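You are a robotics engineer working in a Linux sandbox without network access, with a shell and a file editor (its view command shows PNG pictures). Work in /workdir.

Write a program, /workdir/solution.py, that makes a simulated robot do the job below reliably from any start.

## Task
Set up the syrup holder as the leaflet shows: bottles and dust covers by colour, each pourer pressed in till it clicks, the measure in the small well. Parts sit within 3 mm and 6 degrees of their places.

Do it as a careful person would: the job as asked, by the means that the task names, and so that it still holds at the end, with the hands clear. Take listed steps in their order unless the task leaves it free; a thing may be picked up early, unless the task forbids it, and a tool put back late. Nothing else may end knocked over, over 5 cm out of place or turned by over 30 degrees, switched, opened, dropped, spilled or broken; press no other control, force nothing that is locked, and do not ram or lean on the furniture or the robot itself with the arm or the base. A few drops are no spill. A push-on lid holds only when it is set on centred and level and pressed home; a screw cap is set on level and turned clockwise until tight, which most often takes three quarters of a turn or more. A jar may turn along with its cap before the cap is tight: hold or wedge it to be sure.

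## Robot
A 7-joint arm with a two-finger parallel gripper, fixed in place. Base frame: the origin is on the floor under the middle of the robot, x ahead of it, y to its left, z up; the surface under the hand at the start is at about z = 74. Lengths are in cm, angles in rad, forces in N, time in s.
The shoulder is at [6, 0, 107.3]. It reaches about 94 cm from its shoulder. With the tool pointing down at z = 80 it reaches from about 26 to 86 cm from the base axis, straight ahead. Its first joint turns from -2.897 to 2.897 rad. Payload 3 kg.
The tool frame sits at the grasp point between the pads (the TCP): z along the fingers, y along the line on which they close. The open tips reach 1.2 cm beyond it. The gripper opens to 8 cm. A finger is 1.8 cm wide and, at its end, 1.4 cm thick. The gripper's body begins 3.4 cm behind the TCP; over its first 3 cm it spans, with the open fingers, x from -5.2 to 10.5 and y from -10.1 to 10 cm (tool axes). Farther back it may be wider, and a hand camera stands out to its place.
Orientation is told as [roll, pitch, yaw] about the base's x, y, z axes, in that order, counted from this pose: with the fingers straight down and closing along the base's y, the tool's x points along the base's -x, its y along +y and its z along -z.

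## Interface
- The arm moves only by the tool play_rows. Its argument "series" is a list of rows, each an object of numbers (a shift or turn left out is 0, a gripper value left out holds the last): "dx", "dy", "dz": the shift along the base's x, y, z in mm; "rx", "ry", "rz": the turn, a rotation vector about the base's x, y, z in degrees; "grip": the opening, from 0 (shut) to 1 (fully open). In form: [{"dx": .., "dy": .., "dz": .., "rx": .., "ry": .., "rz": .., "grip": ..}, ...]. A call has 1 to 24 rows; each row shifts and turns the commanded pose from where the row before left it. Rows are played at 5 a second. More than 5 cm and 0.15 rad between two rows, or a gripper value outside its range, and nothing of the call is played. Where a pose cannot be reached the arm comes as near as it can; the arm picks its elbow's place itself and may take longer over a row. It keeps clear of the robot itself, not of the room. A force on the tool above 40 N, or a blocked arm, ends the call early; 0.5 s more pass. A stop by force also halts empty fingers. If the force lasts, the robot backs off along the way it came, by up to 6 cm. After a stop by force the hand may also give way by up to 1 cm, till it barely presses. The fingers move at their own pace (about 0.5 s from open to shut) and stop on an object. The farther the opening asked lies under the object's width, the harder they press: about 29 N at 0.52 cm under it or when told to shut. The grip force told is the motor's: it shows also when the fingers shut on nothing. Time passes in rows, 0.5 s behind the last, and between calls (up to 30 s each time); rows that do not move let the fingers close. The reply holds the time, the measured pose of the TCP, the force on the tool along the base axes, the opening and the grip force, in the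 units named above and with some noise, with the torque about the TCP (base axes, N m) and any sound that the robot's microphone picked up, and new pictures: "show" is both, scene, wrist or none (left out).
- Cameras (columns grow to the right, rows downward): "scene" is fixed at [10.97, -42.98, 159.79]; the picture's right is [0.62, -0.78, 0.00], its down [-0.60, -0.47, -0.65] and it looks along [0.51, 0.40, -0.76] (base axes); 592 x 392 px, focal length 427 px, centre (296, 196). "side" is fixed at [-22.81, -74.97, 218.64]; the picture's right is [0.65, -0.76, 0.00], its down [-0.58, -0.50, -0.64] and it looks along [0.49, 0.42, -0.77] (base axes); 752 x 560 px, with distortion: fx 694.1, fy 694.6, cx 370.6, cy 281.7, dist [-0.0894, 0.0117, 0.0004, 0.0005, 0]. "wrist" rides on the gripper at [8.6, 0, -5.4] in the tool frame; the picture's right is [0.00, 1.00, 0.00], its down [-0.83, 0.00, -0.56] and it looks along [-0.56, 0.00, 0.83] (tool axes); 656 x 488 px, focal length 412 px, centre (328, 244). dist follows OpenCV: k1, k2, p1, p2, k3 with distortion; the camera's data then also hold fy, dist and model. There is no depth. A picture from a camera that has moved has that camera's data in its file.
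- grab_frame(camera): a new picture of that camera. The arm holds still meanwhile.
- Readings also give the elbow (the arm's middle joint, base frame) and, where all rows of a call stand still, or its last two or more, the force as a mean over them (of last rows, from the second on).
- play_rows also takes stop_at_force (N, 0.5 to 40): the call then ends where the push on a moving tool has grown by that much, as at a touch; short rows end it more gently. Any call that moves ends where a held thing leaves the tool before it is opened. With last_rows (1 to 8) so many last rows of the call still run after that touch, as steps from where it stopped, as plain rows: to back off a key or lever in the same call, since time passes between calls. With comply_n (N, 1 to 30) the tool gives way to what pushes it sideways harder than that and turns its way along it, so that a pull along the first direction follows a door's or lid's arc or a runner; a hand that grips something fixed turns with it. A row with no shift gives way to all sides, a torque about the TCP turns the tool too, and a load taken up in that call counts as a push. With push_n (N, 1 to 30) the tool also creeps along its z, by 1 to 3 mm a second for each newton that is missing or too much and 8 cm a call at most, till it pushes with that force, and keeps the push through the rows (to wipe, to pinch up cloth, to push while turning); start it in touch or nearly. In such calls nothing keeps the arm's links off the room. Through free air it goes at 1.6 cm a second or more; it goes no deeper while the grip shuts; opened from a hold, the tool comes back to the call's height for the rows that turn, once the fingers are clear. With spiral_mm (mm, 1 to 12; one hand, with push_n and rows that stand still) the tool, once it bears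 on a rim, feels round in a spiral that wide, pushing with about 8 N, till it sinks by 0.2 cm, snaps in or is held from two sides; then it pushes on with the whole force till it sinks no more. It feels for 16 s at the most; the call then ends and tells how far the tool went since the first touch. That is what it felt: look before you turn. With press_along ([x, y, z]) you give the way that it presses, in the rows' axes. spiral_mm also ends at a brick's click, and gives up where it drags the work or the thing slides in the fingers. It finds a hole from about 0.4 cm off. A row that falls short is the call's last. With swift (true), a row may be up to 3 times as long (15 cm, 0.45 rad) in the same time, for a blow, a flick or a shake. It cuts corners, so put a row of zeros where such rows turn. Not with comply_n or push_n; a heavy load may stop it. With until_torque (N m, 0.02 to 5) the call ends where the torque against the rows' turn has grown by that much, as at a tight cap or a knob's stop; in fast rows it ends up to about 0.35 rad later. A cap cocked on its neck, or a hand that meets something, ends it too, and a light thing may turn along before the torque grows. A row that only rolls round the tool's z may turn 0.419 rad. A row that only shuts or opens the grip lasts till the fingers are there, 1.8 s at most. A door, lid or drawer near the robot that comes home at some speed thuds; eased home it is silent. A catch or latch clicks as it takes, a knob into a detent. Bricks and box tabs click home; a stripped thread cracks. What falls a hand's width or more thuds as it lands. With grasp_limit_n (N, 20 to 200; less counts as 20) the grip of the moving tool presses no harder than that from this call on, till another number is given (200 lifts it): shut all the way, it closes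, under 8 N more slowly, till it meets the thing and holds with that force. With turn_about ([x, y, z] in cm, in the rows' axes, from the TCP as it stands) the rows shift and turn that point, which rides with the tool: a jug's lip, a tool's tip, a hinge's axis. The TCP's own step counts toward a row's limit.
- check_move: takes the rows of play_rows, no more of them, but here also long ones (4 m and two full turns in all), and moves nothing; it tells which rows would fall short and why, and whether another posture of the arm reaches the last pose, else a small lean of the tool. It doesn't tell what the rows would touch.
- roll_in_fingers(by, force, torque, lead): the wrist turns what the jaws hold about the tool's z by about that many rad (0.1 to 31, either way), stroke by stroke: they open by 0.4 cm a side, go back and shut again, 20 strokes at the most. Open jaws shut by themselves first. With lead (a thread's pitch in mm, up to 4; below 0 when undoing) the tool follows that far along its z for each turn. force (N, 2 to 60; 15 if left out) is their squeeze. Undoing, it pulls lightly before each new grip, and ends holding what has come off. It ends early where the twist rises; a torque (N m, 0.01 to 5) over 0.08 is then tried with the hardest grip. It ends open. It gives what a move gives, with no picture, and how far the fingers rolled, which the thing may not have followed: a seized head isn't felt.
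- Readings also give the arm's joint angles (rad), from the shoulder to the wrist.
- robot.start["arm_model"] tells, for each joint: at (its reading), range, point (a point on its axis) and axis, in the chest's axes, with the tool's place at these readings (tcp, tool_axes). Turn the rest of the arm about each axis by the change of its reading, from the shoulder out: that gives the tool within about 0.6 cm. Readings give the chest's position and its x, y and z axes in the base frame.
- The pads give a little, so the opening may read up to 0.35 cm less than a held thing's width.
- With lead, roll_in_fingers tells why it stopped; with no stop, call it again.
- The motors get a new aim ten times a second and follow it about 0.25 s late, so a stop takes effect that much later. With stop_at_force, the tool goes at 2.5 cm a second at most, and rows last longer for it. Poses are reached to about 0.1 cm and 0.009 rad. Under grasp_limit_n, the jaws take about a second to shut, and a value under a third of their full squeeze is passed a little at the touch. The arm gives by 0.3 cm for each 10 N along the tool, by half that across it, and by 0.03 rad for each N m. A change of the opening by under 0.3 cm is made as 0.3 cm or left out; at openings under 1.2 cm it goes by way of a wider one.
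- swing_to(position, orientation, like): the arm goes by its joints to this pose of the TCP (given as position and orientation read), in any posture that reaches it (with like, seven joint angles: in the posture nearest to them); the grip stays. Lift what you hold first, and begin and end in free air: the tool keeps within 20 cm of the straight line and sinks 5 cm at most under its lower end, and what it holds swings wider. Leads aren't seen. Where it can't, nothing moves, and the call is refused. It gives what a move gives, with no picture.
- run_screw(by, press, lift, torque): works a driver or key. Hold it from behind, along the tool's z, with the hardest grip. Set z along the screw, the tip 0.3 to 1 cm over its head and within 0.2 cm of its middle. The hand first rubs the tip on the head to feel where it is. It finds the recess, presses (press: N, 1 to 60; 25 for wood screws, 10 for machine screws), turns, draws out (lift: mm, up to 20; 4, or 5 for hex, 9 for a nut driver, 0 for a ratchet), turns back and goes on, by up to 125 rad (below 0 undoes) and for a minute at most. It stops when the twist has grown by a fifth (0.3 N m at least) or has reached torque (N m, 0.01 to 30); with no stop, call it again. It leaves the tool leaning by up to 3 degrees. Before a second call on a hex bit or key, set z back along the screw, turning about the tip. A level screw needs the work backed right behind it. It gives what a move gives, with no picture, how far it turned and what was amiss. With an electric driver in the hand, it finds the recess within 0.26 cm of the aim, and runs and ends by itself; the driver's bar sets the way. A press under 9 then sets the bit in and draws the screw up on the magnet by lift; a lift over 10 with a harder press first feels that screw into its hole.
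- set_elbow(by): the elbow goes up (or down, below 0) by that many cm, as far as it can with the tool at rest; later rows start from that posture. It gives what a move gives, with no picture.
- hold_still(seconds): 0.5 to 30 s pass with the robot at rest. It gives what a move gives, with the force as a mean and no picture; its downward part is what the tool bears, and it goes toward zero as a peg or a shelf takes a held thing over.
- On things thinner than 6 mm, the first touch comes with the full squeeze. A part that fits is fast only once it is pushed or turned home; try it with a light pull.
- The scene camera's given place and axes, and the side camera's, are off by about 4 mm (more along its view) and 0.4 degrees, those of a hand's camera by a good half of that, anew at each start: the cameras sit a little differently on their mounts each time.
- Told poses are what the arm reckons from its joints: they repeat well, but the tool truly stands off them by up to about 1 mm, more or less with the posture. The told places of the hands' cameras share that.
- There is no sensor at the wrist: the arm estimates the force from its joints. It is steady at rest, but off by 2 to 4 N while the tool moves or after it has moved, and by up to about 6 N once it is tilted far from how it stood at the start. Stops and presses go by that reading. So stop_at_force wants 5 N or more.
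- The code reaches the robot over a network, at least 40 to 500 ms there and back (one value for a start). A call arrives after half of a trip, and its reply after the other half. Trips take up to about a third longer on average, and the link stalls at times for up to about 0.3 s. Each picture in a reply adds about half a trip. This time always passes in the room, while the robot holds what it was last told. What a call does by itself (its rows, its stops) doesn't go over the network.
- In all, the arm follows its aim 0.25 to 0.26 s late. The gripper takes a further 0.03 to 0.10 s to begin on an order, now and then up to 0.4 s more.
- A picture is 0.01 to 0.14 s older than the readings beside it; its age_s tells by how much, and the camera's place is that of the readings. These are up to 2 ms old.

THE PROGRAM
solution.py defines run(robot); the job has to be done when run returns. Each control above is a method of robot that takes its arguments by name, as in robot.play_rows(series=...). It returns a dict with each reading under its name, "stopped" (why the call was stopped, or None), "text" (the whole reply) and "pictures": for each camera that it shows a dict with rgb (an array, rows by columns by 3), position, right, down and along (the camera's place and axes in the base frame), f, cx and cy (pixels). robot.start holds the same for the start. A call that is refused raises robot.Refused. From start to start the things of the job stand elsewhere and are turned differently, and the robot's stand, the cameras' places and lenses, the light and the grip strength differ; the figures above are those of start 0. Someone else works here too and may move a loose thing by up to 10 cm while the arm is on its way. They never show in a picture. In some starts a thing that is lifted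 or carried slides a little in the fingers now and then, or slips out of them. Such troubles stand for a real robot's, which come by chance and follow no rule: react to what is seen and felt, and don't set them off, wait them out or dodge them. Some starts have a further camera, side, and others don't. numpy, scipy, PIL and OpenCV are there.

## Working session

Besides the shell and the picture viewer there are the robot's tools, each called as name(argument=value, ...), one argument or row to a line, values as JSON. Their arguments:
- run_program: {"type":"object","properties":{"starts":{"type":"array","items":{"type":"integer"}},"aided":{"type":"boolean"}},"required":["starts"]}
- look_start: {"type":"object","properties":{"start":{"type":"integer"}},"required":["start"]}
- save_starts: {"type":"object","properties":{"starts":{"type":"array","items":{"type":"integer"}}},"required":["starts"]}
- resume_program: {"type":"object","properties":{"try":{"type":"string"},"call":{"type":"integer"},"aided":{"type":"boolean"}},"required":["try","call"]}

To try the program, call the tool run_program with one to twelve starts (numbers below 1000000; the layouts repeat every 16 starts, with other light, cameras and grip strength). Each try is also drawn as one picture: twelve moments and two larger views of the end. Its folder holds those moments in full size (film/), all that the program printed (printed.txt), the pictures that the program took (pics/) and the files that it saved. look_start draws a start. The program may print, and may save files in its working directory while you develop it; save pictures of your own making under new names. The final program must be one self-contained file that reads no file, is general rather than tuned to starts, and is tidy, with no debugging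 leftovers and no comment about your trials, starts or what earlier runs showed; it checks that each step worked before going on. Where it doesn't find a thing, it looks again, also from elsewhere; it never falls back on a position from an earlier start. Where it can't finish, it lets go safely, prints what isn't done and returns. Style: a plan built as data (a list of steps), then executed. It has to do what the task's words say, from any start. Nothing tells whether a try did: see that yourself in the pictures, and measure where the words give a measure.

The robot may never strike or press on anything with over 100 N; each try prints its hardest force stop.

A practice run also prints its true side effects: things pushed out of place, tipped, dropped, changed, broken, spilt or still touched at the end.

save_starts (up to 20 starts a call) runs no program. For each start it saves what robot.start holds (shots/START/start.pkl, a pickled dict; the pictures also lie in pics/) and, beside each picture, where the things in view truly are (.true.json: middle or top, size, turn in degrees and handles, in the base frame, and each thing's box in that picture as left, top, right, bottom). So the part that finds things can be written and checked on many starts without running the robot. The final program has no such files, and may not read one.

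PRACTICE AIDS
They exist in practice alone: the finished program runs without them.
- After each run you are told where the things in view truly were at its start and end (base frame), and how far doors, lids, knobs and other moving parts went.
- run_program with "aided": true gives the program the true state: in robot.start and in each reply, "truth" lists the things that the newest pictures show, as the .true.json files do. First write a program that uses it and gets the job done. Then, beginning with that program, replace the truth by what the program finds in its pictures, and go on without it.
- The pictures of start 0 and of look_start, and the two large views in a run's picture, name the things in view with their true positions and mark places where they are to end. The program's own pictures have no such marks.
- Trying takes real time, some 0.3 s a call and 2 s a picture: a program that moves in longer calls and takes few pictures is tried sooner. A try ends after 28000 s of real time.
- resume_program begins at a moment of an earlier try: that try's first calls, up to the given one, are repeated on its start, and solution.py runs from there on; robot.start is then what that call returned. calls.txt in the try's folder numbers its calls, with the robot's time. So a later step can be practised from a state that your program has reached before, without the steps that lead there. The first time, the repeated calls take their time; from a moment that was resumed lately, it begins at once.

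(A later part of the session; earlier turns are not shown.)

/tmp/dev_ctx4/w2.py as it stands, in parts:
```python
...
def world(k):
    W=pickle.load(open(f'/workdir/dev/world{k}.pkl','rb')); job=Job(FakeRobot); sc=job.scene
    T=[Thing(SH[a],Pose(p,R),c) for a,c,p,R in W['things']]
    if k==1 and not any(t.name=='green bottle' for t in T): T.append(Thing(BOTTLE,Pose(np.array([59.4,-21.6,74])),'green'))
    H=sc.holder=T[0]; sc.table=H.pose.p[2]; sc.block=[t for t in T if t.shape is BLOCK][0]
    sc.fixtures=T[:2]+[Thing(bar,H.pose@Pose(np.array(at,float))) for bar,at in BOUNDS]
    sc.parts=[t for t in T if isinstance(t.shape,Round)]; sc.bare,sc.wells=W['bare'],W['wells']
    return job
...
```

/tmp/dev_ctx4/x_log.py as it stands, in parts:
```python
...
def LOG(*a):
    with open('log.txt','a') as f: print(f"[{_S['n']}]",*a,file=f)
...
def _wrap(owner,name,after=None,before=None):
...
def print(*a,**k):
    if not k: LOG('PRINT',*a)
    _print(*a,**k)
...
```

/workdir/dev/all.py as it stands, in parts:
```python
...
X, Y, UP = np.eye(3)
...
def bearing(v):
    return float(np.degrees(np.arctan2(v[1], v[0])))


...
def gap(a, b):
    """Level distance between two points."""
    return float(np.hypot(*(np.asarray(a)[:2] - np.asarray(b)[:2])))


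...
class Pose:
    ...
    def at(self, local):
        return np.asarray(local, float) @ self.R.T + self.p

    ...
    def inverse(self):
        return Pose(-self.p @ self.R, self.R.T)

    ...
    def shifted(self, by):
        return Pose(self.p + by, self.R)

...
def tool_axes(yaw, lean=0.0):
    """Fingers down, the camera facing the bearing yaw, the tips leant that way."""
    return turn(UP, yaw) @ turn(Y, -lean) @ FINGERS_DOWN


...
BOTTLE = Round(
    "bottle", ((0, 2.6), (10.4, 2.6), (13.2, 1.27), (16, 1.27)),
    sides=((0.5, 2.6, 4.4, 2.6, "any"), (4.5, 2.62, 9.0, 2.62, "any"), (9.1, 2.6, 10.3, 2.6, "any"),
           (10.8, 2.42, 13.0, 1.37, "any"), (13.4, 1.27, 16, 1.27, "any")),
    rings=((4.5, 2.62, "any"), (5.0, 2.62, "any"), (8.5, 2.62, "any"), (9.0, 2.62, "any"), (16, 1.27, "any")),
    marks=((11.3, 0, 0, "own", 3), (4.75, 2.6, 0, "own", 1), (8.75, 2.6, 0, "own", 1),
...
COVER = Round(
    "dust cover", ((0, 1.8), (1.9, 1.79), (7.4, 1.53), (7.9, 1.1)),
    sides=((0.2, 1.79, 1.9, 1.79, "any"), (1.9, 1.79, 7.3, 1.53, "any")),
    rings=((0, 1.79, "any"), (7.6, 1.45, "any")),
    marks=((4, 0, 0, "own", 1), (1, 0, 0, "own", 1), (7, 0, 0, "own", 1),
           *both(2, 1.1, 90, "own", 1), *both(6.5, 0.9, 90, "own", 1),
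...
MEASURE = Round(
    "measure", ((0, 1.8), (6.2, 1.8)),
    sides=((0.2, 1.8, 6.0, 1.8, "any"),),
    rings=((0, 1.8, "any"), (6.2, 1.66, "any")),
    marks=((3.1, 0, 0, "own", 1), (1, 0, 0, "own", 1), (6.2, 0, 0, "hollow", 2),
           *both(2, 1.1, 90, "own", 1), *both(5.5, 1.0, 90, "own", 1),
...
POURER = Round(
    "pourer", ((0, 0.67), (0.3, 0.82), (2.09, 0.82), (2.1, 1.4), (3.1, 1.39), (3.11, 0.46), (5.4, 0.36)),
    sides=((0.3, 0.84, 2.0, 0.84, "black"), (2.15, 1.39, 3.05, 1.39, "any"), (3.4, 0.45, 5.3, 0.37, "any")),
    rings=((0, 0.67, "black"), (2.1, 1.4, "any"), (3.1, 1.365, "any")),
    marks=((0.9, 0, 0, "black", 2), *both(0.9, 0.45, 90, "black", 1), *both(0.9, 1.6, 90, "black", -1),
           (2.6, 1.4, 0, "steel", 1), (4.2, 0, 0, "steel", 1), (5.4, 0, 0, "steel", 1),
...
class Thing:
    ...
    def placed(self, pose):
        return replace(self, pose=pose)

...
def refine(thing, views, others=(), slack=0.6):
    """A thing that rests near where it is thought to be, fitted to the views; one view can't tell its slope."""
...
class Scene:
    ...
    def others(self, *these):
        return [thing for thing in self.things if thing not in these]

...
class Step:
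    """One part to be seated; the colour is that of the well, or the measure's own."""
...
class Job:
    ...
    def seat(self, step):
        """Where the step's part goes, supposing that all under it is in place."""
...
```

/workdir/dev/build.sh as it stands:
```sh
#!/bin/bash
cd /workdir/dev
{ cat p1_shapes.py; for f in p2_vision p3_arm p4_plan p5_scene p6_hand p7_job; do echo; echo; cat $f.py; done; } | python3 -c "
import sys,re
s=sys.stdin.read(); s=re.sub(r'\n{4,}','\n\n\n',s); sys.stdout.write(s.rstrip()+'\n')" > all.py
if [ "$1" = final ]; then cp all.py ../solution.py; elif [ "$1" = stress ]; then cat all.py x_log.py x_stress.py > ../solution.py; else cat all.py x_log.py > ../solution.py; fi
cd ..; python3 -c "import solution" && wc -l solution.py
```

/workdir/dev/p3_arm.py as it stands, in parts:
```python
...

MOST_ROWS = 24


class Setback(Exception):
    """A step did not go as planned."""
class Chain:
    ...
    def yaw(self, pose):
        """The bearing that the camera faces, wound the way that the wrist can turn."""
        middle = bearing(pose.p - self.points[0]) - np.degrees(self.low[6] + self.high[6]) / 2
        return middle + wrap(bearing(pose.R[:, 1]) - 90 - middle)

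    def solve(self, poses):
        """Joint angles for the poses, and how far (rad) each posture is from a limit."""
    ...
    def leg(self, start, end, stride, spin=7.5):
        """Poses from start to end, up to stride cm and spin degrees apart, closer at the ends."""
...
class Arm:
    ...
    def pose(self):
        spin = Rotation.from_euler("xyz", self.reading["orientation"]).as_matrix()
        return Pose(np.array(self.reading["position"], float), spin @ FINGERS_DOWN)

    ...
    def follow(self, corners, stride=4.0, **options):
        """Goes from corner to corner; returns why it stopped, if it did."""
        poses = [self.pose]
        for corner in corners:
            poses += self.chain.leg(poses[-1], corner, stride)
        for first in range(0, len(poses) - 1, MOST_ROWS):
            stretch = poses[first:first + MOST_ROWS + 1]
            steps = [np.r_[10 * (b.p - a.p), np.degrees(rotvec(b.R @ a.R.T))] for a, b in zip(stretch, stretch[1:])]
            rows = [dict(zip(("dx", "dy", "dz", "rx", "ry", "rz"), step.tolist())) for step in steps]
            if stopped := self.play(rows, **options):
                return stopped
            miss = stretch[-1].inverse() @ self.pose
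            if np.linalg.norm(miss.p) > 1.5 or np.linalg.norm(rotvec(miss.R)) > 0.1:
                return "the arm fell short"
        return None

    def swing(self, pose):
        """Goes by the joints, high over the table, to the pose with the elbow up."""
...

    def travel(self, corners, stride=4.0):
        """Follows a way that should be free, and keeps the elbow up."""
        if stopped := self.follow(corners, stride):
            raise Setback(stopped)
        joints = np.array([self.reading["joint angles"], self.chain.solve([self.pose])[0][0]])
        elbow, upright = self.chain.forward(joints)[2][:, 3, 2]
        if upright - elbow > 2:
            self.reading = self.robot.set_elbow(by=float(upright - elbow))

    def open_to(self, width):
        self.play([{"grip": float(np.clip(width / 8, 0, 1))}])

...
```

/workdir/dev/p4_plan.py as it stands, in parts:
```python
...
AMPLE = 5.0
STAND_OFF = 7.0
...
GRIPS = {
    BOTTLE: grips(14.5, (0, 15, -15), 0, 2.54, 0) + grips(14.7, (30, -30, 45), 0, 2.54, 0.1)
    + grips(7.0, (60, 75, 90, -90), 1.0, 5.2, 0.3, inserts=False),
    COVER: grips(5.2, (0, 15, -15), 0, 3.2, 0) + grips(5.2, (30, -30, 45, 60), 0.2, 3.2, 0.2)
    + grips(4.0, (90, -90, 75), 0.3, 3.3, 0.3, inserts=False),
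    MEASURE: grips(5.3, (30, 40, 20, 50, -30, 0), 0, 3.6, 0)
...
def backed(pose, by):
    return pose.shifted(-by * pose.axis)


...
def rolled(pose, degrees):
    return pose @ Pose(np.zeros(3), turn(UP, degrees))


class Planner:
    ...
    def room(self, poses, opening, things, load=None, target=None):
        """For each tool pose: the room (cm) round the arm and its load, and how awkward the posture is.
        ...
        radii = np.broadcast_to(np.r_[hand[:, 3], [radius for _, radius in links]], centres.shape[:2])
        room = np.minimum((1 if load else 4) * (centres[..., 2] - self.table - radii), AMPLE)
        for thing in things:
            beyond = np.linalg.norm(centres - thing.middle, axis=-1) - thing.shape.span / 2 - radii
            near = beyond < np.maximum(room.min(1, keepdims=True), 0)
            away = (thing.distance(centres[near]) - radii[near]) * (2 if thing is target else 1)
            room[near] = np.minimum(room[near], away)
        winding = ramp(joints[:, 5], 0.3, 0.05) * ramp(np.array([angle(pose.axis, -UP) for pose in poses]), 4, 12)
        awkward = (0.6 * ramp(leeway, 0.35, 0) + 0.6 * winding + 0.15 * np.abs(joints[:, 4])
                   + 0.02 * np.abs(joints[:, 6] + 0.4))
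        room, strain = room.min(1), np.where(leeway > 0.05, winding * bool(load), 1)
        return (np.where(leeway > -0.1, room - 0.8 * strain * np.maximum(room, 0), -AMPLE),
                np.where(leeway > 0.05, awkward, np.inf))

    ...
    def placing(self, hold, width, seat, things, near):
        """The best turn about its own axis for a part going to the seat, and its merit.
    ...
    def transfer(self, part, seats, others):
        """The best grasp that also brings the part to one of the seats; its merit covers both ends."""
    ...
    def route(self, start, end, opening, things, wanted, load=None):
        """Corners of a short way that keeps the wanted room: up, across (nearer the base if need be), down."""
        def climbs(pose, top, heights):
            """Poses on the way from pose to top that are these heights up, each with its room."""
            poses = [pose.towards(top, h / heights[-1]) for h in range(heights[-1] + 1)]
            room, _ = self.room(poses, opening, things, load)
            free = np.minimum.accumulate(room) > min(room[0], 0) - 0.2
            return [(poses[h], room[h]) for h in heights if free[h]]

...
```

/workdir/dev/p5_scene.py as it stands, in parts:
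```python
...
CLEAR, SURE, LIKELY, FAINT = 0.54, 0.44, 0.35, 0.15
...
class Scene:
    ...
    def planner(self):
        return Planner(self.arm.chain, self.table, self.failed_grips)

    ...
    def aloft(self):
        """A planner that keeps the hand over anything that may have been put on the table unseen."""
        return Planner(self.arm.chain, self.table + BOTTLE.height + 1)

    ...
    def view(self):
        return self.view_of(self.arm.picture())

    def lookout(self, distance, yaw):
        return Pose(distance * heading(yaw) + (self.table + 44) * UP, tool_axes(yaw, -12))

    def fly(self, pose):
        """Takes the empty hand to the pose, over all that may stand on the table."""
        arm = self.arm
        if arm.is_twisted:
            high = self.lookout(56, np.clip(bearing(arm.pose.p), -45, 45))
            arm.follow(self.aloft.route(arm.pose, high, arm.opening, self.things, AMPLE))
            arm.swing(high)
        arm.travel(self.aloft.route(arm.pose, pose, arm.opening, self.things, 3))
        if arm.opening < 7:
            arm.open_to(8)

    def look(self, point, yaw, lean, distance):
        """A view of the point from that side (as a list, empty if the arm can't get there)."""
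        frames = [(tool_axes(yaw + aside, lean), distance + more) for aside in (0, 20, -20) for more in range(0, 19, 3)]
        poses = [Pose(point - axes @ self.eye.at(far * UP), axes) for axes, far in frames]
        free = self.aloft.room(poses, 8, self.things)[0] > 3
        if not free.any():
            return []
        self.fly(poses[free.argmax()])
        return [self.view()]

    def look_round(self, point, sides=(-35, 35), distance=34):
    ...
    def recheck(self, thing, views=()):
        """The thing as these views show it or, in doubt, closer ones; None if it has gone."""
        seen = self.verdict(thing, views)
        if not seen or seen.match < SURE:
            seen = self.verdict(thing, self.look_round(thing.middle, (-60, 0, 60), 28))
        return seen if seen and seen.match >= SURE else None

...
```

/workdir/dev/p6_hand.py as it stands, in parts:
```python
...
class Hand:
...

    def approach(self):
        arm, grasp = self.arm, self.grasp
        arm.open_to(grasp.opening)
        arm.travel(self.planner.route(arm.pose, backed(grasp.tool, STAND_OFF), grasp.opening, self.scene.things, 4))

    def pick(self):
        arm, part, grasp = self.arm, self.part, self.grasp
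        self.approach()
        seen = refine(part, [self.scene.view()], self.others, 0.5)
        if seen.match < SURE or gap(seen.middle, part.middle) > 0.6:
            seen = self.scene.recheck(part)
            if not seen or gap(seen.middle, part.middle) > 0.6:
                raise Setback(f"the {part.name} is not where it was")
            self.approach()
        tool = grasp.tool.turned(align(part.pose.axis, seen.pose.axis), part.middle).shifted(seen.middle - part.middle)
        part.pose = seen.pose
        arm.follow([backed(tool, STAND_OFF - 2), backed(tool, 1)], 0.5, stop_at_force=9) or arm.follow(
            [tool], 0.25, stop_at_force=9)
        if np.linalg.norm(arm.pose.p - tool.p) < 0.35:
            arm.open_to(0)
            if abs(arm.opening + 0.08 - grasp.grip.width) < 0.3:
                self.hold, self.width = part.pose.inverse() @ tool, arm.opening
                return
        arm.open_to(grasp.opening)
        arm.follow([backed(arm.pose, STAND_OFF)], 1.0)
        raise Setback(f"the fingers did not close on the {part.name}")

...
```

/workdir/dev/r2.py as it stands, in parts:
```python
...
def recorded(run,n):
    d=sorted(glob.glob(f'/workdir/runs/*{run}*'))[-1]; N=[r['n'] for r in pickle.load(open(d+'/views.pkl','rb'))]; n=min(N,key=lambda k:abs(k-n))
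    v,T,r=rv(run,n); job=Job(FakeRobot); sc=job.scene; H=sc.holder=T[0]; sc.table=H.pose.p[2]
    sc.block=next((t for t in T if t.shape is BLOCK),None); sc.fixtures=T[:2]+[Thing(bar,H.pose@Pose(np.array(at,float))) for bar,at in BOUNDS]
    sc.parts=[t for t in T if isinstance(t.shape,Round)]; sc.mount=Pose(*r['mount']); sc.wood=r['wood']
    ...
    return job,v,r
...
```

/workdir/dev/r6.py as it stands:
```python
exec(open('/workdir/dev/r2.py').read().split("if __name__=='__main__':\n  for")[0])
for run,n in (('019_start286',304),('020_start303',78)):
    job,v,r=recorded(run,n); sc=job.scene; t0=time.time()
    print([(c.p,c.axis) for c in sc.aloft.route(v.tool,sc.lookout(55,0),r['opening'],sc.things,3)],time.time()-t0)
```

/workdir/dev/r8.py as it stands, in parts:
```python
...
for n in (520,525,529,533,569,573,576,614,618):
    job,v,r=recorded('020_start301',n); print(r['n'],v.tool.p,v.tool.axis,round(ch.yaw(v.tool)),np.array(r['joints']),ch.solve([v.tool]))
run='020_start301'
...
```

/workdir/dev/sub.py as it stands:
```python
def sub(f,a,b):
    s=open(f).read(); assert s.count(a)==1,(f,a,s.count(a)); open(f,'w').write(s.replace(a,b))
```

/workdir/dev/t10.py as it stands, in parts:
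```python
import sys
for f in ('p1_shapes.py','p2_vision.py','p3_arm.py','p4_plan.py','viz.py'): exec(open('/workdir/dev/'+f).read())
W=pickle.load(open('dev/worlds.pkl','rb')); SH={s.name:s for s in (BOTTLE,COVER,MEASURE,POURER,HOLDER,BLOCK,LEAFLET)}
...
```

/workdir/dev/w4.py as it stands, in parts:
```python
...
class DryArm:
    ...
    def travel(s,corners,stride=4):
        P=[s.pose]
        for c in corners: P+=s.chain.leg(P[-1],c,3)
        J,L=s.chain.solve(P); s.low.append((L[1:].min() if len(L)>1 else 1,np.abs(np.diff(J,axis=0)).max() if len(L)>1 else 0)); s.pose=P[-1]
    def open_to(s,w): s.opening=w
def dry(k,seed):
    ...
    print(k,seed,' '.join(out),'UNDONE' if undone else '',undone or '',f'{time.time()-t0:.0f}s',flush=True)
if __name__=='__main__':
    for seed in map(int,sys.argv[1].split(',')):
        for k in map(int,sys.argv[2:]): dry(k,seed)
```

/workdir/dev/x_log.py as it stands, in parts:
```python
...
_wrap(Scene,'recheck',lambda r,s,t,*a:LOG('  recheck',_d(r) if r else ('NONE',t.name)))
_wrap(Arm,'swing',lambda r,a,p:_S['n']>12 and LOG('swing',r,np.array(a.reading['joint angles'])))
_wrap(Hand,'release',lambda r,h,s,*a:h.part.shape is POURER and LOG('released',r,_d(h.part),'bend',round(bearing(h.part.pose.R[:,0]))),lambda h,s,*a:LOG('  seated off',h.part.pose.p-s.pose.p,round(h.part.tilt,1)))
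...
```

```bash
cd /workdir/dev; python3 - <<'E'
from sub import sub
sub('p3_arm.py','''MOST_ROWS = 24
''','''MOST_ROWS = 24
FELL_SHORT = "the arm fell short"
''')
sub('p3_arm.py','''                return "the arm fell short"
''','''                return FELL_SHORT
''')
sub('p3_arm.py','''    def travel(self, corners, stride=4.0):
        """Follows a way that should be free, and keeps the elbow up."""
        if stopped := self.follow(corners, stride):
            raise Setback(stopped)
''','''    def travel(self, corners):
        """Follows a way that should be free, and keeps the elbow up; returns whether it got to the end."""
        stopped = self.follow(corners)
        if stopped and stopped != FELL_SHORT:
            raise Setback(stopped)
''')
sub('p3_arm.py','''            self.reading = self.robot.set_elbow(by=float(upright - elbow))
''','''            self.reading = self.robot.set_elbow(by=float(upright - elbow))
        return not stopped
''')
sub('p5_scene.py','''    def fly(self, pose):
        """Takes the empty hand to the pose, over all that may stand on the table."""
        arm = self.arm
        if arm.is_twisted:
            high = self.lookout(56, np.clip(bearing(arm.pose.p), -45, 45))
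            arm.follow(self.aloft.route(arm.pose, high, arm.opening, self.things, AMPLE))
            arm.swing(high)
        arm.travel(self.aloft.route(arm.pose, pose, arm.opening, self.things, 3))
        if arm.opening < 7:
            arm.open_to(8)

    def look(self, point, yaw, lean, distance):
        """A view of the point from that side (as a list, empty if the arm can't get there)."""
        frames = [(tool_axes(yaw + aside, lean), distance + more) for aside in (0, 20, -20) for more in range(0, 19, 3)]
        poses = [Pose(point - axes @ self.eye.at(far * UP), axes) for axes, far in frames]
        free = self.aloft.room(poses, 8, self.things)[0] > 3
        if not free.any():
            return []
        self.fly(poses[free.argmax()])
        return [self.view()]
''','''    def reach(self, pose, planner, wanted):
        """Takes the empty hand to the pose, untwisting the arm if need be; returns whether it got there."""
        arm = self.arm
        for attempt in range(3):
            if arm.is_twisted or attempt == 2:
                high = self.lookout(56, np.clip(bearing(arm.pose.p), -45, 45))
                arm.travel(self.aloft.route(arm.pose, high, arm.opening, self.things, AMPLE))
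                arm.swing(high)
            if arm.travel(planner.route(arm.pose, pose, arm.opening, self.things, wanted)):
                return True
        return False

    def look(self, point, yaw, lean, distance):
        """A view of the point from that side (as a list, empty if the arm can't get there)."""
        frames = [(tool_axes(yaw + aside, lean + flatter), distance + farther)
                  for flatter, aside, farther in product((0, 20), (0, 20, -20), range(0, 19, 3))]
        poses = [Pose(point - axes @ self.eye.at(far * UP), axes) for axes, far in frames]
        free = self.aloft.room(poses, 8, self.things)[0] > 3
        if not free.any() or not self.reach(poses[free.argmax()], self.aloft, 3):
            return []
        if self.arm.opening < 7:
            self.arm.open_to(8)
        return [self.view()]

    def approach(self, tool, opening):
        """Brings the hand, with that opening, to where it can go straight on to this pose of the tool."""
        self.arm.open_to(opening)
        if not self.reach(backed(tool, STAND_OFF), self.planner, 4):
            raise Setback(FELL_SHORT)
''')
sub('p6_hand.py','''    def approach(self):
        arm, grasp = self.arm, self.grasp
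        arm.open_to(grasp.opening)
        arm.travel(self.planner.route(arm.pose, backed(grasp.tool, STAND_OFF), grasp.opening, self.scene.things, 4))

    def pick(self):
        arm, part, grasp = self.arm, self.part, self.grasp
        self.approach()
        seen = refine(part, [self.scene.view()], self.others, 0.5)
        if seen.match < SURE or gap(seen.middle, part.middle) > 0.6:
            seen = self.scene.recheck(part)
            if not seen or gap(seen.middle, part.middle) > 0.6:
                raise Setback(f"the {part.name} is not where it was")
            self.approach()
''','''    def pick(self):
        scene, arm, part, grasp = self.scene, self.arm, self.part, self.grasp
        scene.approach(grasp.tool, grasp.opening)
        seen = refine(part, [scene.view()], self.others, 0.5)
        if seen.match < SURE or gap(seen.middle, part.middle) > 0.6:
            seen = scene.recheck(part)
            if not seen or gap(seen.middle, part.middle) > 0.6:
                raise Setback(f"the {part.name} is not where it was")
            scene.approach(grasp.tool, grasp.opening)
''')
sub('p6_hand.py','''    arm.open_to(0)
    arm.travel(planner.route(arm.pose, backed(start, STAND_OFF), 0, scene.things, 4))
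''','''    scene.approach(start, 0)
''')
sub('p4_plan.py','''room - 0.8 * strain * np.maximum(room, 0), -AMPLE),''','''room - 0.8 * strain * np.maximum(room, 0), -np.inf),''')
sub('p4_plan.py','''np.minimum.accumulate(room) > min(room[0], 0) - 0.2''','''np.minimum.accumulate(room) >= min(room[0], 0) - 0.2''')
sub('w4.py','''s.pose=P[-1]
''','''s.pose=P[-1]; return True
''')
sub('x_log.py','''_wrap(Arm,'swing',''','''_wrap(Arm,'follow',lambda r,a,c,*x,**k:r==FELL_SHORT and LOG('SHORT',a.pose.p,c[-1].p,np.array(a.reading['joint angles']),a.reading['text'][:200].replace('\\n',' ')))
_wrap(Arm,'swing',''')
E
./build.sh; python3 r6.py; cat > r9.py <<'E'
exec(open('/workdir/dev/w2.py').read().split("def dry")[0])
job=world(3); sc=job.scene; p=[t for t in sc.parts if t.name=='yellow dust cover'][0]; print(p.middle); pl=sc.planner
T=[t for t in sc.things if t.shape not in (POURER,BOTTLE,COVER) or t is p]
for g in GRIPS[COVER]:
    x=pl.grasp(p,g,T); print(round(x.merit,2),x.tool.axis,sc.arm.chain.solve([x.tool,backed(x.tool,7)]))
E
python3 r9.py; grep -h "picked yellow dust" ../runs/*start259/log.txt ../runs/*start291/log.txt ../runs/*start243/log.txt | cut -c1-200
```

```text
1950 solution.py
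[(array([ 69.71, -11.26, 103.98]), array([-0.3 ,  0.42, -0.85])), (array([ 55.  ,   0.  , 118.01]), array([-0.21,  0.  , -0.98]))] 0.0930333137512207
[(array([58.2 , -5.29, 93.45]), array([-0.16, -0.06, -0.98])), (array([ 55.  ,   0.  , 117.97]), array([-0.21,  0.  , -0.98]))] 0.0777275562286377
[60.74 18.05 77.96]
1.9 [-0. -0. -1.] (array([[ 0.32,  0.55, -0.  ,  2.1 , -0.  ,  0.49,  0.32],
       [ 0.32,  0.39, -0.  ,  2.13, -0.  ,  0.62,  0.32]]), array([0.93, 0.91]))
1.76 [-0.26 -0.   -0.97] (array([[ 0.3 ,  0.63,  0.  ,  1.89,  0.1 ,  0.87, -2.91],
       [ 0.29,  0.54,  0.  ,  1.83,  0.09,  1.02, -2.91]]), array([0.73, 0.74]))
1.8 [-0.26 -0.   -0.97] (array([[0.3 , 0.63, 0.  , 1.89, 0.1 , 0.87, 0.23],
       [0.29, 0.54, 0.  , 1.83, 0.09, 1.02, 0.24]]), array([1.1 , 1.19]))
1.81 [-0.5  -0.   -0.87] (array([[ 0.27,  0.77,  0.  ,  1.63,  0.14,  1.25, -2.94],
       [ 0.26,  0.76,  0.  ,  1.46,  0.13,  1.43, -2.93]]), array([0.7 , 0.71]))
1.97 [-0.5  -0.   -0.87] (array([[0.27, 0.77, 0.  , 1.63, 0.14, 1.25, 0.2 ],
       [0.26, 0.76, 0.  , 1.46, 0.13, 1.43, 0.21]]), array([0.96, 0.96]))
-0.15 [ 0.12  0.7  -0.71] (array([[ 0.13,  0.57,  0.06,  2.11,  1.41,  0.7 , -2.46],
       [ 0.06,  0.42,  0.03,  2.21,  1.29,  0.78, -2.4 ]]), array([0.92, 0.83]))
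-5.0 [0. 0. 1.] (array([[ 0.25,  1.73,  0.09,  0.29,  0.19,  3.12,  0.09],
       [ 0.25,  1.73,  0.08,  0.29,  0.12,  3.12, -0.01]]), array([-1., -1.]))
-5.0 [0. 0. 1.] (array([[ 0.25,  1.73,  0.09,  0.29,  0.19,  3.12,  0.09],
       [ 0.25,  1.73,  0.08,  0.29,  0.12,  3.12, -0.01]]), array([-1., -1.]))
-5.0 [0. 0. 1.] (array([[ 0.25,  1.73,  0.09,  0.29,  0.19,  3.12,  0.09],
       [ 0.25,  1.73,  0.08,  0.29,  0.12,  3.12, -0.01]]), array([-1., -1.]))
-5.0 [0. 0. 1.] (array([[ 0.25,  1.73,  0.09,  0.29,  0.19,  3.12,  0.09],
       [ 0.25,  1.73,  0.08,  0.29,  0.12,  3.12, -0.01]]), array([-1., -1.]))
[276] picked yellow dust cover [60.74 18.01 73.99] tilt 0.0 m 0.63 err [0.04 0.01 0.04] tilt 0 w 3.2 q [ 0.75  0.65 -0.53  2.33 -0.58 -0.36  0.84]
[302] picked yellow dust cover [60.69 18.1  74.05] tilt 0.0 m 0.66 err [-0.01  0.1   0.1 ] tilt 0 w 3.18 q [-0.17  0.61  0.37  2.1  -2.    0.17  1.85]
[389] picked yellow dust cover [60.76 17.99 74.04] tilt 0.0 m 0.61 err [ 0.06 -0.01  0.09] tilt 0 w 3.18 q [ 0.71  0.64 -0.48  2.33 -0.53 -0.34  0.77]
```

```bash
cd /workdir/dev; python3 - <<'E'
from sub import sub
sub('p4_plan.py','''0.6 * winding + 0.15''','''0.2 * winding + 0.15''')
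E
./build.sh; cat > r10.py <<'E'
exec(open('/workdir/dev/r2.py').read().split("if __name__=='__main__':\n  for")[0])
job,v,r=recorded('020_start301',525); sc=job.scene; ch=sc.arm.chain; pl=sc.planner
p=[t for t in sc.parts if t.shape is MEASURE][0]; O=sc.others(p); hold=p.pose.inverse()@v.tool; seat=job.seat(Step(MEASURE,'copper'))
deg,m=pl.placing(hold,3.5,seat,O,v.tool); end=rolled(seat.pose,deg).shifted(5.2*UP)@hold; print(m,ch.yaw(v.tool),ch.yaw(end))
C=pl.route(v.tool,end,3.5,O,2.5,p.placed(hold.inverse())); print([c.p for c in C])
P=[v.tool]
for c in C: P+=ch.leg(P[-1],c,4,15)
print(ch.solve(P)[0][:,[2,4,5,6]].T)
p.pose=Pose(np.array([61.3,25.2,73.94])); tr=pl.transfer(p,[seat],O); print(tr.merit,GRIPS[MEASURE].index(tr.grasp.grip),ch.yaw(tr.grasp.tool),ch.solve([tr.grasp.tool]))
E
python3 r10.py; (python3 w4.py 0 1 11 > /tmp/w4a.txt 2>&1 &) ; python3 w4.py 0 3 15; sleep 45; cat /tmp/w4a.txt
```

```text
1950 solution.py
1.6689695279129841 10.198648753328655 109.89480791693663
[array([ 61.52,  25.19, 108.75]), array([ 57.92, -16.15, 105.24]), array([ 66.51, -18.82, 105.24]), array([ 66.51, -18.82,  85.24])]
[[-0.33 -0.35 -0.41 -0.23 -0.08 -0.03 -0.01 -0.   -0.   -0.   -0.   -0.    0.    0.    0.    0.    0.    0.    0.01  0.01  0.01  0.    0.    0.    0.    0.    0.    0.    0.    0.    0.01  0.01
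   0.01  0.01  0.01]
 [-0.01 -0.05 -0.37 -0.86 -0.76 -0.58 -0.45 -0.36 -0.31 -0.3  -0.22 -0.03  0.26  0.47  0.59  0.64  0.64  0.61  0.57  0.51  0.44  0.39  0.36  0.36  0.36  0.37  0.37  0.37  0.37  0.37  0.37  0.37
   0.38  0.38  0.39]
 [-0.21 -0.18 -0.13  0.01  0.1   0.17  0.26  0.35  0.41  0.44  0.41  0.38  0.4   0.49  0.61  0.76  0.9   1.05  1.18  1.3   1.41  1.47  1.5   1.51  1.53  1.58  1.61  1.63  1.6   1.55  1.47  1.4
   1.33  1.29  1.27]
 [ 0.39  0.42  0.69  1.05  0.92  0.76  0.63  0.55  0.51  0.49  0.35  0.05 -0.41 -0.81 -1.12 -1.38 -1.59 -1.78 -1.95 -2.12 -2.29 -2.39 -2.45 -2.44 -2.43 -2.41 -2.4  -2.39 -2.4  -2.42 -2.44 -2.47
  -2.49 -2.51 -2.51]]
1.668969528905035 0 200.0 (array([[ 0.42,  0.87,  0.  ,  1.44,  0.03,  1.36, -3.09]]), array([0.56]))
3 0 rB yB1 gB pB P P P3 P>7 P1 rD yD3 gD pD M   54s
15 0 P> P>13(0.8) rB1 yB gB pB1 P P1 P1 P>13(0.9) P1 rD yD gD pD M   218s
1 0 yD> P>13(0.8)[lee 0.01@6 jump 0.58@6] rB yB gB pB1 P P1 P3 P>14(0.9) P1 rD yD gD pD M   157s
```

run_program(
  starts=[306,307,308,309,310,311],
  aided=true,
)

```text
start 306: the program ran to its end; ended at 994 s after 436 calls; force stops 0; side effects: none; picture: runs/021_start306/film.png
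truly, at the start (base frame, cm): red syrup bottle middle [75.3, 34.9, 82.0], turned -15.0 degrees; red dust cover middle [50.9, 20.7, 77.9], turned -36.0 degrees; yellow syrup bottle middle [24.6, 72.2, 82.0], turned -26.0 degrees; yellow dust cover middle [45.5, 23.0, 77.9], turned -134.0 degrees; green syrup bottle middle [71.8, 43.3, 82.0], turned -46.0 degrees; green dust cover middle [57.9, 13.7, 77.9], turned 60.0 degrees; purple syrup bottle middle [41.4, 80.6, 82.0], turned 50.0 degrees; purple dust cover middle [56.4, 36.6, 77.9], turned 25.0 degrees; copper thimble measure middle [22.0, 51.8, 77.1], turned 91.0 degrees; steel pourer middle [36.4, 57.9, 75.3], turned 1.0 degrees; steel pourer middle [31.4, 34.4, 75.3], turned 127.0 degrees; steel pourer middle [40.0, 35.3, 75.3], turned 33.0 degrees; steel pourer middle [48.3, 44.0, 75.3], turned 64.0 degrees; pourer block middle [38.5, 45.5, 75.3], turned -45.0 degrees
truly, at the end (base frame, cm): red syrup bottle middle [45.2, 55.7, 82.8], turned -10.0 degrees; red dust cover middle [45.2, 55.6, 93.8], turned -31.0 degrees; yellow syrup bottle middle [50.2, 50.7, 82.8], turned -31.0 degrees; yellow dust cover middle [50.2, 50.7, 93.8], turned -99.0 degrees; green syrup bottle middle [55.0, 45.8, 82.8], turned -41.0 degrees; green dust cover middle [55.1, 45.8, 93.8], turned 105.0 degrees; purple syrup bottle middle [60.1, 40.9, 82.8], turned 155.0 degrees; purple dust cover middle [60.1, 40.9, 93.8], turned 0.0 degrees; copper thimble measure middle [63.8, 37.3, 77.9], turned -4.0 degrees; steel pourer middle [60.1, 40.9, 92.5], turned -32.0 degrees; steel pourer middle [55.0, 45.8, 92.5], turned -29.0 degrees; steel pourer middle [50.2, 50.7, 92.5], turned -83.0 degrees; steel pourer middle [45.2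, 55.7, 92.5], turned -12.0 degrees
The syrup holder is set up.

start 307: the program ran to its end; ended at 776 s after 368 calls; force stops 0; side effects: none; picture: runs/021_start307/film.png
truly, at the start (base frame, cm): red syrup bottle middle [77.7, -8.4, 82.0], turned 53.0 degrees; red dust cover middle [55.3, 0.0, 77.9], turned 50.0 degrees; yellow syrup bottle middle [69.1, 50.8, 82.0], turned -111.0 degrees; yellow dust cover middle [60.7, 18.0, 77.9], turned -67.0 degrees; green syrup bottle middle [56.8, -7.7, 82.0], turned 140.0 degrees; green dust cover middle [53.8, -17.3, 77.9], turned -19.0 degrees; purple syrup bottle middle [72.9, 39.6, 82.0], turned 157.0 degrees; purple dust cover middle [53.0, 11.4, 77.9], turned 10.0 degrees; copper thimble measure middle [50.2, 50.6, 77.1], turned -27.0 degrees; steel pourer middle [46.5, 41.9, 75.3], turned 134.0 degrees; steel pourer middle [58.1, 36.2, 78.3], turned -107.0 degrees; steel pourer middle [56.6, 31.5, 78.3], turned -107.0 degrees; steel pourer middle [44.8, 31.7, 75.3], turned 4.0 degrees
truly, at the end (base frame, cm): red syrup bottle middle [66.2, 32.4, 82.8], turned 53.0 degrees; red dust cover middle [66.2, 32.3, 93.8], turned 48.0 degrees; yellow syrup bottle middle [66.4, 25.4, 82.8], turned -122.0 degrees; yellow dust cover middle [66.5, 25.3, 93.8], turned -27.0 degrees; green syrup bottle middle [66.3, 18.4, 82.8], turned 140.0 degrees; green dust cover middle [66.3, 18.4, 93.8], turned 11.0 degrees; purple syrup bottle middle [66.4, 11.4, 82.8], turned 156.0 degrees; purple dust cover middle [66.4, 11.4, 93.8], turned 11.0 degrees; copper thimble measure middle [66.4, 6.3, 77.9], turned -107.0 degrees; steel pourer middle [66.4, 11.4, 92.5], turned -58.0 degrees;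 steel pourer middle [66.2, 32.4, 92.5], turned -103.0 degrees; steel pourer middle [66.4, 25.4, 92.5], turned -93.0 degrees; steel pourer middle [66.3, 18.4, 92.5], turned -47.0 degrees
The syrup holder is set up.

start 308: the program ran to its end; ended at 943 s after 419 calls; force stops 0; side effects: none; picture: runs/021_start308/film.png
truly, at the start (base frame, cm): red syrup bottle middle [71.8, -35.0, 82.0], turned -110.0 degrees; red dust cover middle [39.9, -26.8, 77.9], turned -13.0 degrees; yellow syrup bottle middle [67.2, 13.2, 82.0], turned -104.0 degrees; yellow dust cover middle [49.1, -18.3, 77.9], turned -54.0 degrees; green syrup bottle middle [60.8, -39.0, 82.0], turned 45.0 degrees; green dust cover middle [53.0, -40.8, 77.9], turned -26.0 degrees; purple syrup bottle middle [71.1, 22.1, 82.0], turned 153.0 degrees; purple dust cover middle [57.3, -27.6, 77.9], turned 11.0 degrees; copper thimble measure middle [44.5, 8.3, 77.1], turned -99.0 degrees; steel pourer middle [57.9, 15.2, 75.3], turned -1.0 degrees; steel pourer middle [42.8, -6.7, 75.3], turned 88.0 degrees; steel pourer middle [39.7, 0.2, 75.3], turned -115.0 degrees; steel pourer middle [51.3, -12.1, 75.3], turned -96.0 degrees; pourer block middle [54.4, 0.0, 75.3], turned -90.0 degrees
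truly, at the end (base frame, cm): red syrup bottle middle [66.3, 2.5, 82.8], turned -109.0 degrees; red dust cover middle [66.2, 2.5, 93.8], turned -12.0 degrees; yellow syrup bottle middle [66.4, -4.6, 82.8], turned -104.0 degrees; yellow dust cover middle [66.4, -4.7, 93.8], turned -23.0 degrees; green syrup bottle middle [66.4, -11.5, 82.8], turned 44.0 degrees; green dust cover middle [66.4, -11.4, 93.8], turned -46.0 degrees; purple syrup bottle middle [66.5, -18.6, 82.8], turned 153.0 degrees; purple dust cover middle [66.5, -18.6, 93.8], turned -9.0 degrees; copper thimble measure middle [66.4, -23.7, 77.9], turned 142.0 degrees; steel pourer middle [66.3, 2.5, 92.5], turned -64.0 degrees; steel pourer middle [66.4, -4.6, 92.5], turned -72.0 degrees; steel pourer middle [66.5, -18.6, 92.5], turned -83.0 degrees; steel pourer middle [66.4, -11.5, 92.5], turned -59.0 degrees
The syrup holder is set up.

start 309: the program ran to its end; ended at 1019 s after 461 calls; force stops 0; side effects: none; picture: runs/021_start309/film.png
truly, at the start (base frame, cm): red syrup bottle middle [86.5, -9.6, 82.0], turned -10.0 degrees; red dust cover middle [41.9, 6.4, 77.9], turned -98.0 degrees; yellow syrup bottle middle [65.5, 46.8, 82.0], turned -105.0 degrees; yellow dust cover middle [57.2, 14.2, 77.9], turned 18.0 degrees; green syrup bottle middle [72.7, -12.2, 82.0], turned 104.0 degrees; green dust cover middle [62.3, -3.0, 77.9], turned -107.0 degrees; purple syrup bottle middle [74.5, 43.1, 82.0], turned -40.0 degrees; purple dust cover middle [51.0, 9.6, 77.9], turned 175.0 degrees; copper thimble measure middle [40.4, 31.5, 77.1], turned 159.0 degrees; steel pourer middle [59.7, 34.3, 75.3], turned 68.0 degrees; steel pourer middle [54.4,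 32.5, 78.3], turned -90.0 degrees; steel pourer middle [58.9, 27.9, 75.3], turned 120.0 degrees; steel pourer middle [47.4, 22.5, 75.3], turned 147.0 degrees; rumpled green t-shirt middle [64.3, -38.1, 78.3], its own corners (two of the hem, then the upper outer ends) [[68.8, -46.5, 74.2], [70.4, -29.4, 74.2], [69.4, -31.7, 76.8], [67.4, -34.7, 74.1]], the middle of its top edge [75.5, -35.2, 74.9], 13% lying open
truly, at the end (base frame, cm): red syrup bottle middle [66.4, 32.5, 82.8], turned 30.0 degrees; red dust cover middle [66.5, 32.5, 93.8], turned -98.0 degrees; yellow syrup bottle middle [66.5, 25.5, 82.8], turned -105.0 degrees; yellow dust cover middle [66.5, 25.5, 93.8], turned 18.0 degrees; green syrup bottle middle [66.3, 18.5, 82.8], turned 104.0 degrees; green dust cover middle [66.4, 18.5, 93.8], turned -87.0 degrees; purple syrup bottle middle [66.4, 11.4, 82.8], turned -61.0 degrees; purple dust cover middle [66.3, 11.4, 93.8], turned 175.0 degrees; copper thimble measure middle [66.4, 6.3, 77.9], turned 48.0 degrees; steel pourer middle [66.4, 32.5, 92.5], turned -38.0 degrees; steel pourer middle [66.5, 25.5, 92.5], turned -90.0 degrees; steel pourer middle [66.4, 11.4, 92.5], turned -63.0 degrees; steel pourer middle [66.3, 18.5, 92.5], turned -49.0 degrees
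freeing a pourer: the pourer slipped out; looking again
The syrup holder is set up.

start 310: the program ran to its end; ended at 1126 s after 455 calls; force stops 0; side effects: none; picture: runs/021_start310/film.png
truly, at the start (base frame, cm): red syrup bottle middle [81.1, 40.6, 82.0], turned 42.0 degrees; red dust cover middle [40.0, 25.6, 77.9], turned -70.0 degrees; yellow syrup bottle middle [32.9, 65.2, 82.0], turned 72.0 degrees; yellow dust cover middle [47.4, 39.4, 77.9], turned 118.0 degrees; green syrup bottle middle [75.0, 32.1, 82.0], turned -149.0 degrees; green dust cover middle [66.2, 23.2, 77.9], turned 47.0 degrees; purple syrup bottle middle [42.7, 80.2, 82.0], turned -144.0 degrees; purple dust cover middle [52.9, 35.8, 77.9], turned 165.0 degrees; copper thimble measure middle [26.2, 76.9, 77.1], turned 48.0 degrees; steel pourer middle [26.6, 42.4, 75.3], turned -50.0 degrees; steel pourer middle [36.2, 55.5, 75.3], turned -57.0 degrees; steel pourer middle [32.5, 44.7, 75.3], turned -164.0 degrees; steel pourer middle [37.8, 35.2, 75.3], turned 4.0 degrees
truly, at the end (base frame, cm): red syrup bottle middle [41.5, 59.3, 82.8], turned 121.0 degrees; red dust cover middle [41.5, 59.4, 93.8], turned -65.0 degrees; yellow syrup bottle middle [46.6, 54.3, 82.8], turned 74.0 degrees; yellow dust cover middle [46.6, 54.4, 93.8], turned 173.0 degrees; green syrup bottle middle [51.7, 49.5, 82.8], turned -144.0 degrees; green dust cover middle [51.7, 49.5, 93.8], turned 92.0 degrees; purple syrup bottle middle [56.6, 44.5, 82.8], turned -128.0 degrees; purple dust cover middle [56.7, 44.5, 93.8], turned -159.0 degrees; copper thimble measure middle [60.1, 40.9, 77.9], turned 104.0 degrees; steel pourer middle [46.6, 54.3, 92.5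], turned -21.0 degrees; steel pourer middle [41.5, 59.3, 92.5], turned -26.0 degrees; steel pourer middle [51.7, 49.5, 92.5], turned -28.0 degrees; steel pourer middle [56.6, 44.5, 92.5], turned -23.0 degrees
The syrup holder is set up.

start 311: the program ran to its end; ended at 992 s after 414 calls; force stops 0; side effects: none; picture: runs/021_start311/film.png
truly, at the start (base frame, cm): red syrup bottle middle [86.6, 22.3, 82.0], turned 96.0 degrees; red dust cover middle [63.2, 17.6, 77.9], turned -55.0 degrees; yellow syrup bottle middle [35.8, 58.0, 82.0], turned 46.0 degrees; yellow dust cover middle [53.3, 19.7, 77.9], turned 85.0 degrees; green syrup bottle middle [77.6, 18.4, 82.0], turned 135.0 degrees; green dust cover middle [58.2, 10.5, 77.9], turned -152.0 degrees; purple syrup bottle middle [55.3, 58.4, 82.0], turned 13.0 degrees; purple dust cover middle [67.9, 22.1, 77.9], turned 141.0 degrees; copper thimble measure middle [29.0, 61.4, 77.1], turned 6.0 degrees; steel pourer middle [34.1, 36.2, 75.3], turned 61.0 degrees; steel pourer middle [44.5, 45.0, 75.3], turned 146.0 degrees; steel pourer middle [41.4, 28.7, 75.3], turned -169.0 degrees; steel pourer middle [56.8, 33.1, 75.3], turned -21.0 degrees
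truly, at the end (base frame, cm): red syrup bottle middle [52.2, 48.6, 82.8], turned 141.0 degrees; red dust cover middle [52.3, 48.6, 93.8], turned -50.0 degrees; yellow syrup bottle middle [57.2, 43.7, 82.8], turned 41.0 degrees; yellow dust cover middle [57.3, 43.7, 93.8], turned 121.0 degrees; green syrup bottle middle [62.2, 38.8, 82.8], turned 141.0 degrees; green dust cover middle [62.1, 38.8, 93.8], turned -107.0 degrees; purple syrup bottle middle [67.1, 33.8, 82.8], turned 8.0 degrees; purple dust cover middle [67.1, 33.8, 93.8], turned 177.0 degrees; copper thimble measure middle [70.8, 30.1, 77.9], turned -78.0 degrees; steel pourer middle [57.2, 43.7, 92.5], turned -72.0 degrees; steel pourer middle [67.1, 33.8, 92.5], turned -38.0 degrees; steel pourer middle [52.2, 48.6, 92.5], turned -84.0 degrees; steel pourer middle [62.2, 38.8, 92.5], turned 116.0 degrees
freeing a pourer: the pourer is not where it was; looking again
The syrup holder is set up.
```

```bash
cd /workdir/dev; grep -h "SHORT\|swing\|spiral\|GONE\|NONE" ../runs/021*/log.txt | cut -c1-260; grep -c elbow ../runs/021*/log.txt; grep -h "holder \[" ../runs/02[01]*/log.txt | cut -c1-140; grep -h "pressed" ../runs/021*/log.txt | sed -E 's/.*off \[(.*)\]/\1/' | awk '{r=sqrt($1*$1+$2*$2); if(r>0.2||$3>0.2||$3<-0.2) print}'
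```

```text
[220] swing None [-1.27  0.02  2.06  1.76 -0.    1.6   0.08]
[225] swing None [-1.17  0.01  2.    1.76  0.01  1.59  0.08]
[230] swing None [-1.51 -0.01  2.37  1.75  0.02  1.6   0.07]
[234] swing None [-1.33 -0.    2.19  1.75  0.02  1.6   0.08]
[240] swing None [-1.56  0.    2.34  1.75  0.01  1.61  0.07]
[260] swing None [ 0.51 -0.02  0.17  1.77  0.02  1.59  0.06]
[415] swing None [-0.13 -0.05 -0.16  1.81 -0.01  1.59 -0.02]
[28] swing None [-0.08  0.    0.95  1.75  0.01  1.59  0.07]
[43]   recheck ('NONE', 'pourer')
../runs/021_start306/log.txt:8
../runs/021_start307/log.txt:1
../runs/021_start308/log.txt:4
../runs/021_start309/log.txt:2
../runs/021_start310/log.txt:6
../runs/021_start311/log.txt:0
[29] holder [ 71.39 -10.04  74.01] 0.85 [-0.13 -0.16  0.22] [ 0.15 -0.02 -0.  ] missing [] t 180
[29] holder [66.54 -5.12 73.94] 0.81 [-0.06  0.11 -0.46] [-0.07  0.09 -0.09] missing [] t 204
[29] holder [66.43 -5.06 74.02] 0.84 [0.25 0.11 0.1 ] [-0.02 -0.04  0.11] missing [] t 199
[31] holder [ 50.47 -43.37  73.97] 0.85 [-0.08  0.02  0.24] [-0.18  0.03 -0.13] missing [] t 184
[29] holder [66.39 -5.05 74.04] 0.87 [ 0.11  0.14 -0.09] [-0.16  0.3  -0.01] missing [] t 196
[29] holder [66.28 -0.03 74.02] 0.84 [ 0.09 -0.13 -0.39] [ 0.11 -0.14  0.02] missing [] t 187
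[29] holder [54.01 46.88 74.03] 0.82 [-0.07 -0.16  0.21] [ 0.08  0.12 -0.03] missing [] t 176
[29] holder [66.29 19.95 74.02] 0.79 [-0.14 -0.5   0.25] [-0.11 -0.07  0.2 ] missing [] t 161
[29] holder [ 66.37 -10.05  73.97] 0.86 [-0.21 -0.16 -0.43] [-0.04  0.11  0.16] missing [] t 180
[29] holder [66.44 20.04 74.06] 0.87 [-0.06  0.24 -0.11] [-0.02  0.04 -0.21] missing [] t 169
[34] holder [50.58 50.54 74.05] 0.79 [0.22 0.1  0.02] [ 0.12 -0.1  -0.01] missing [] t 198
[29] holder [60.98 39.9  74.02] 0.83 [ 0.03 -0.05 -0.28] [-0.19  0.05  0.01] missing [] t 176
 0.07 -0.02 -0.46
 0.05 -0.03 -0.33
 0.09 -0.03 -0.26
 0.03 -0.1   0.23
-0.01  0.08  0.22
0.04 0.01 0.22
```

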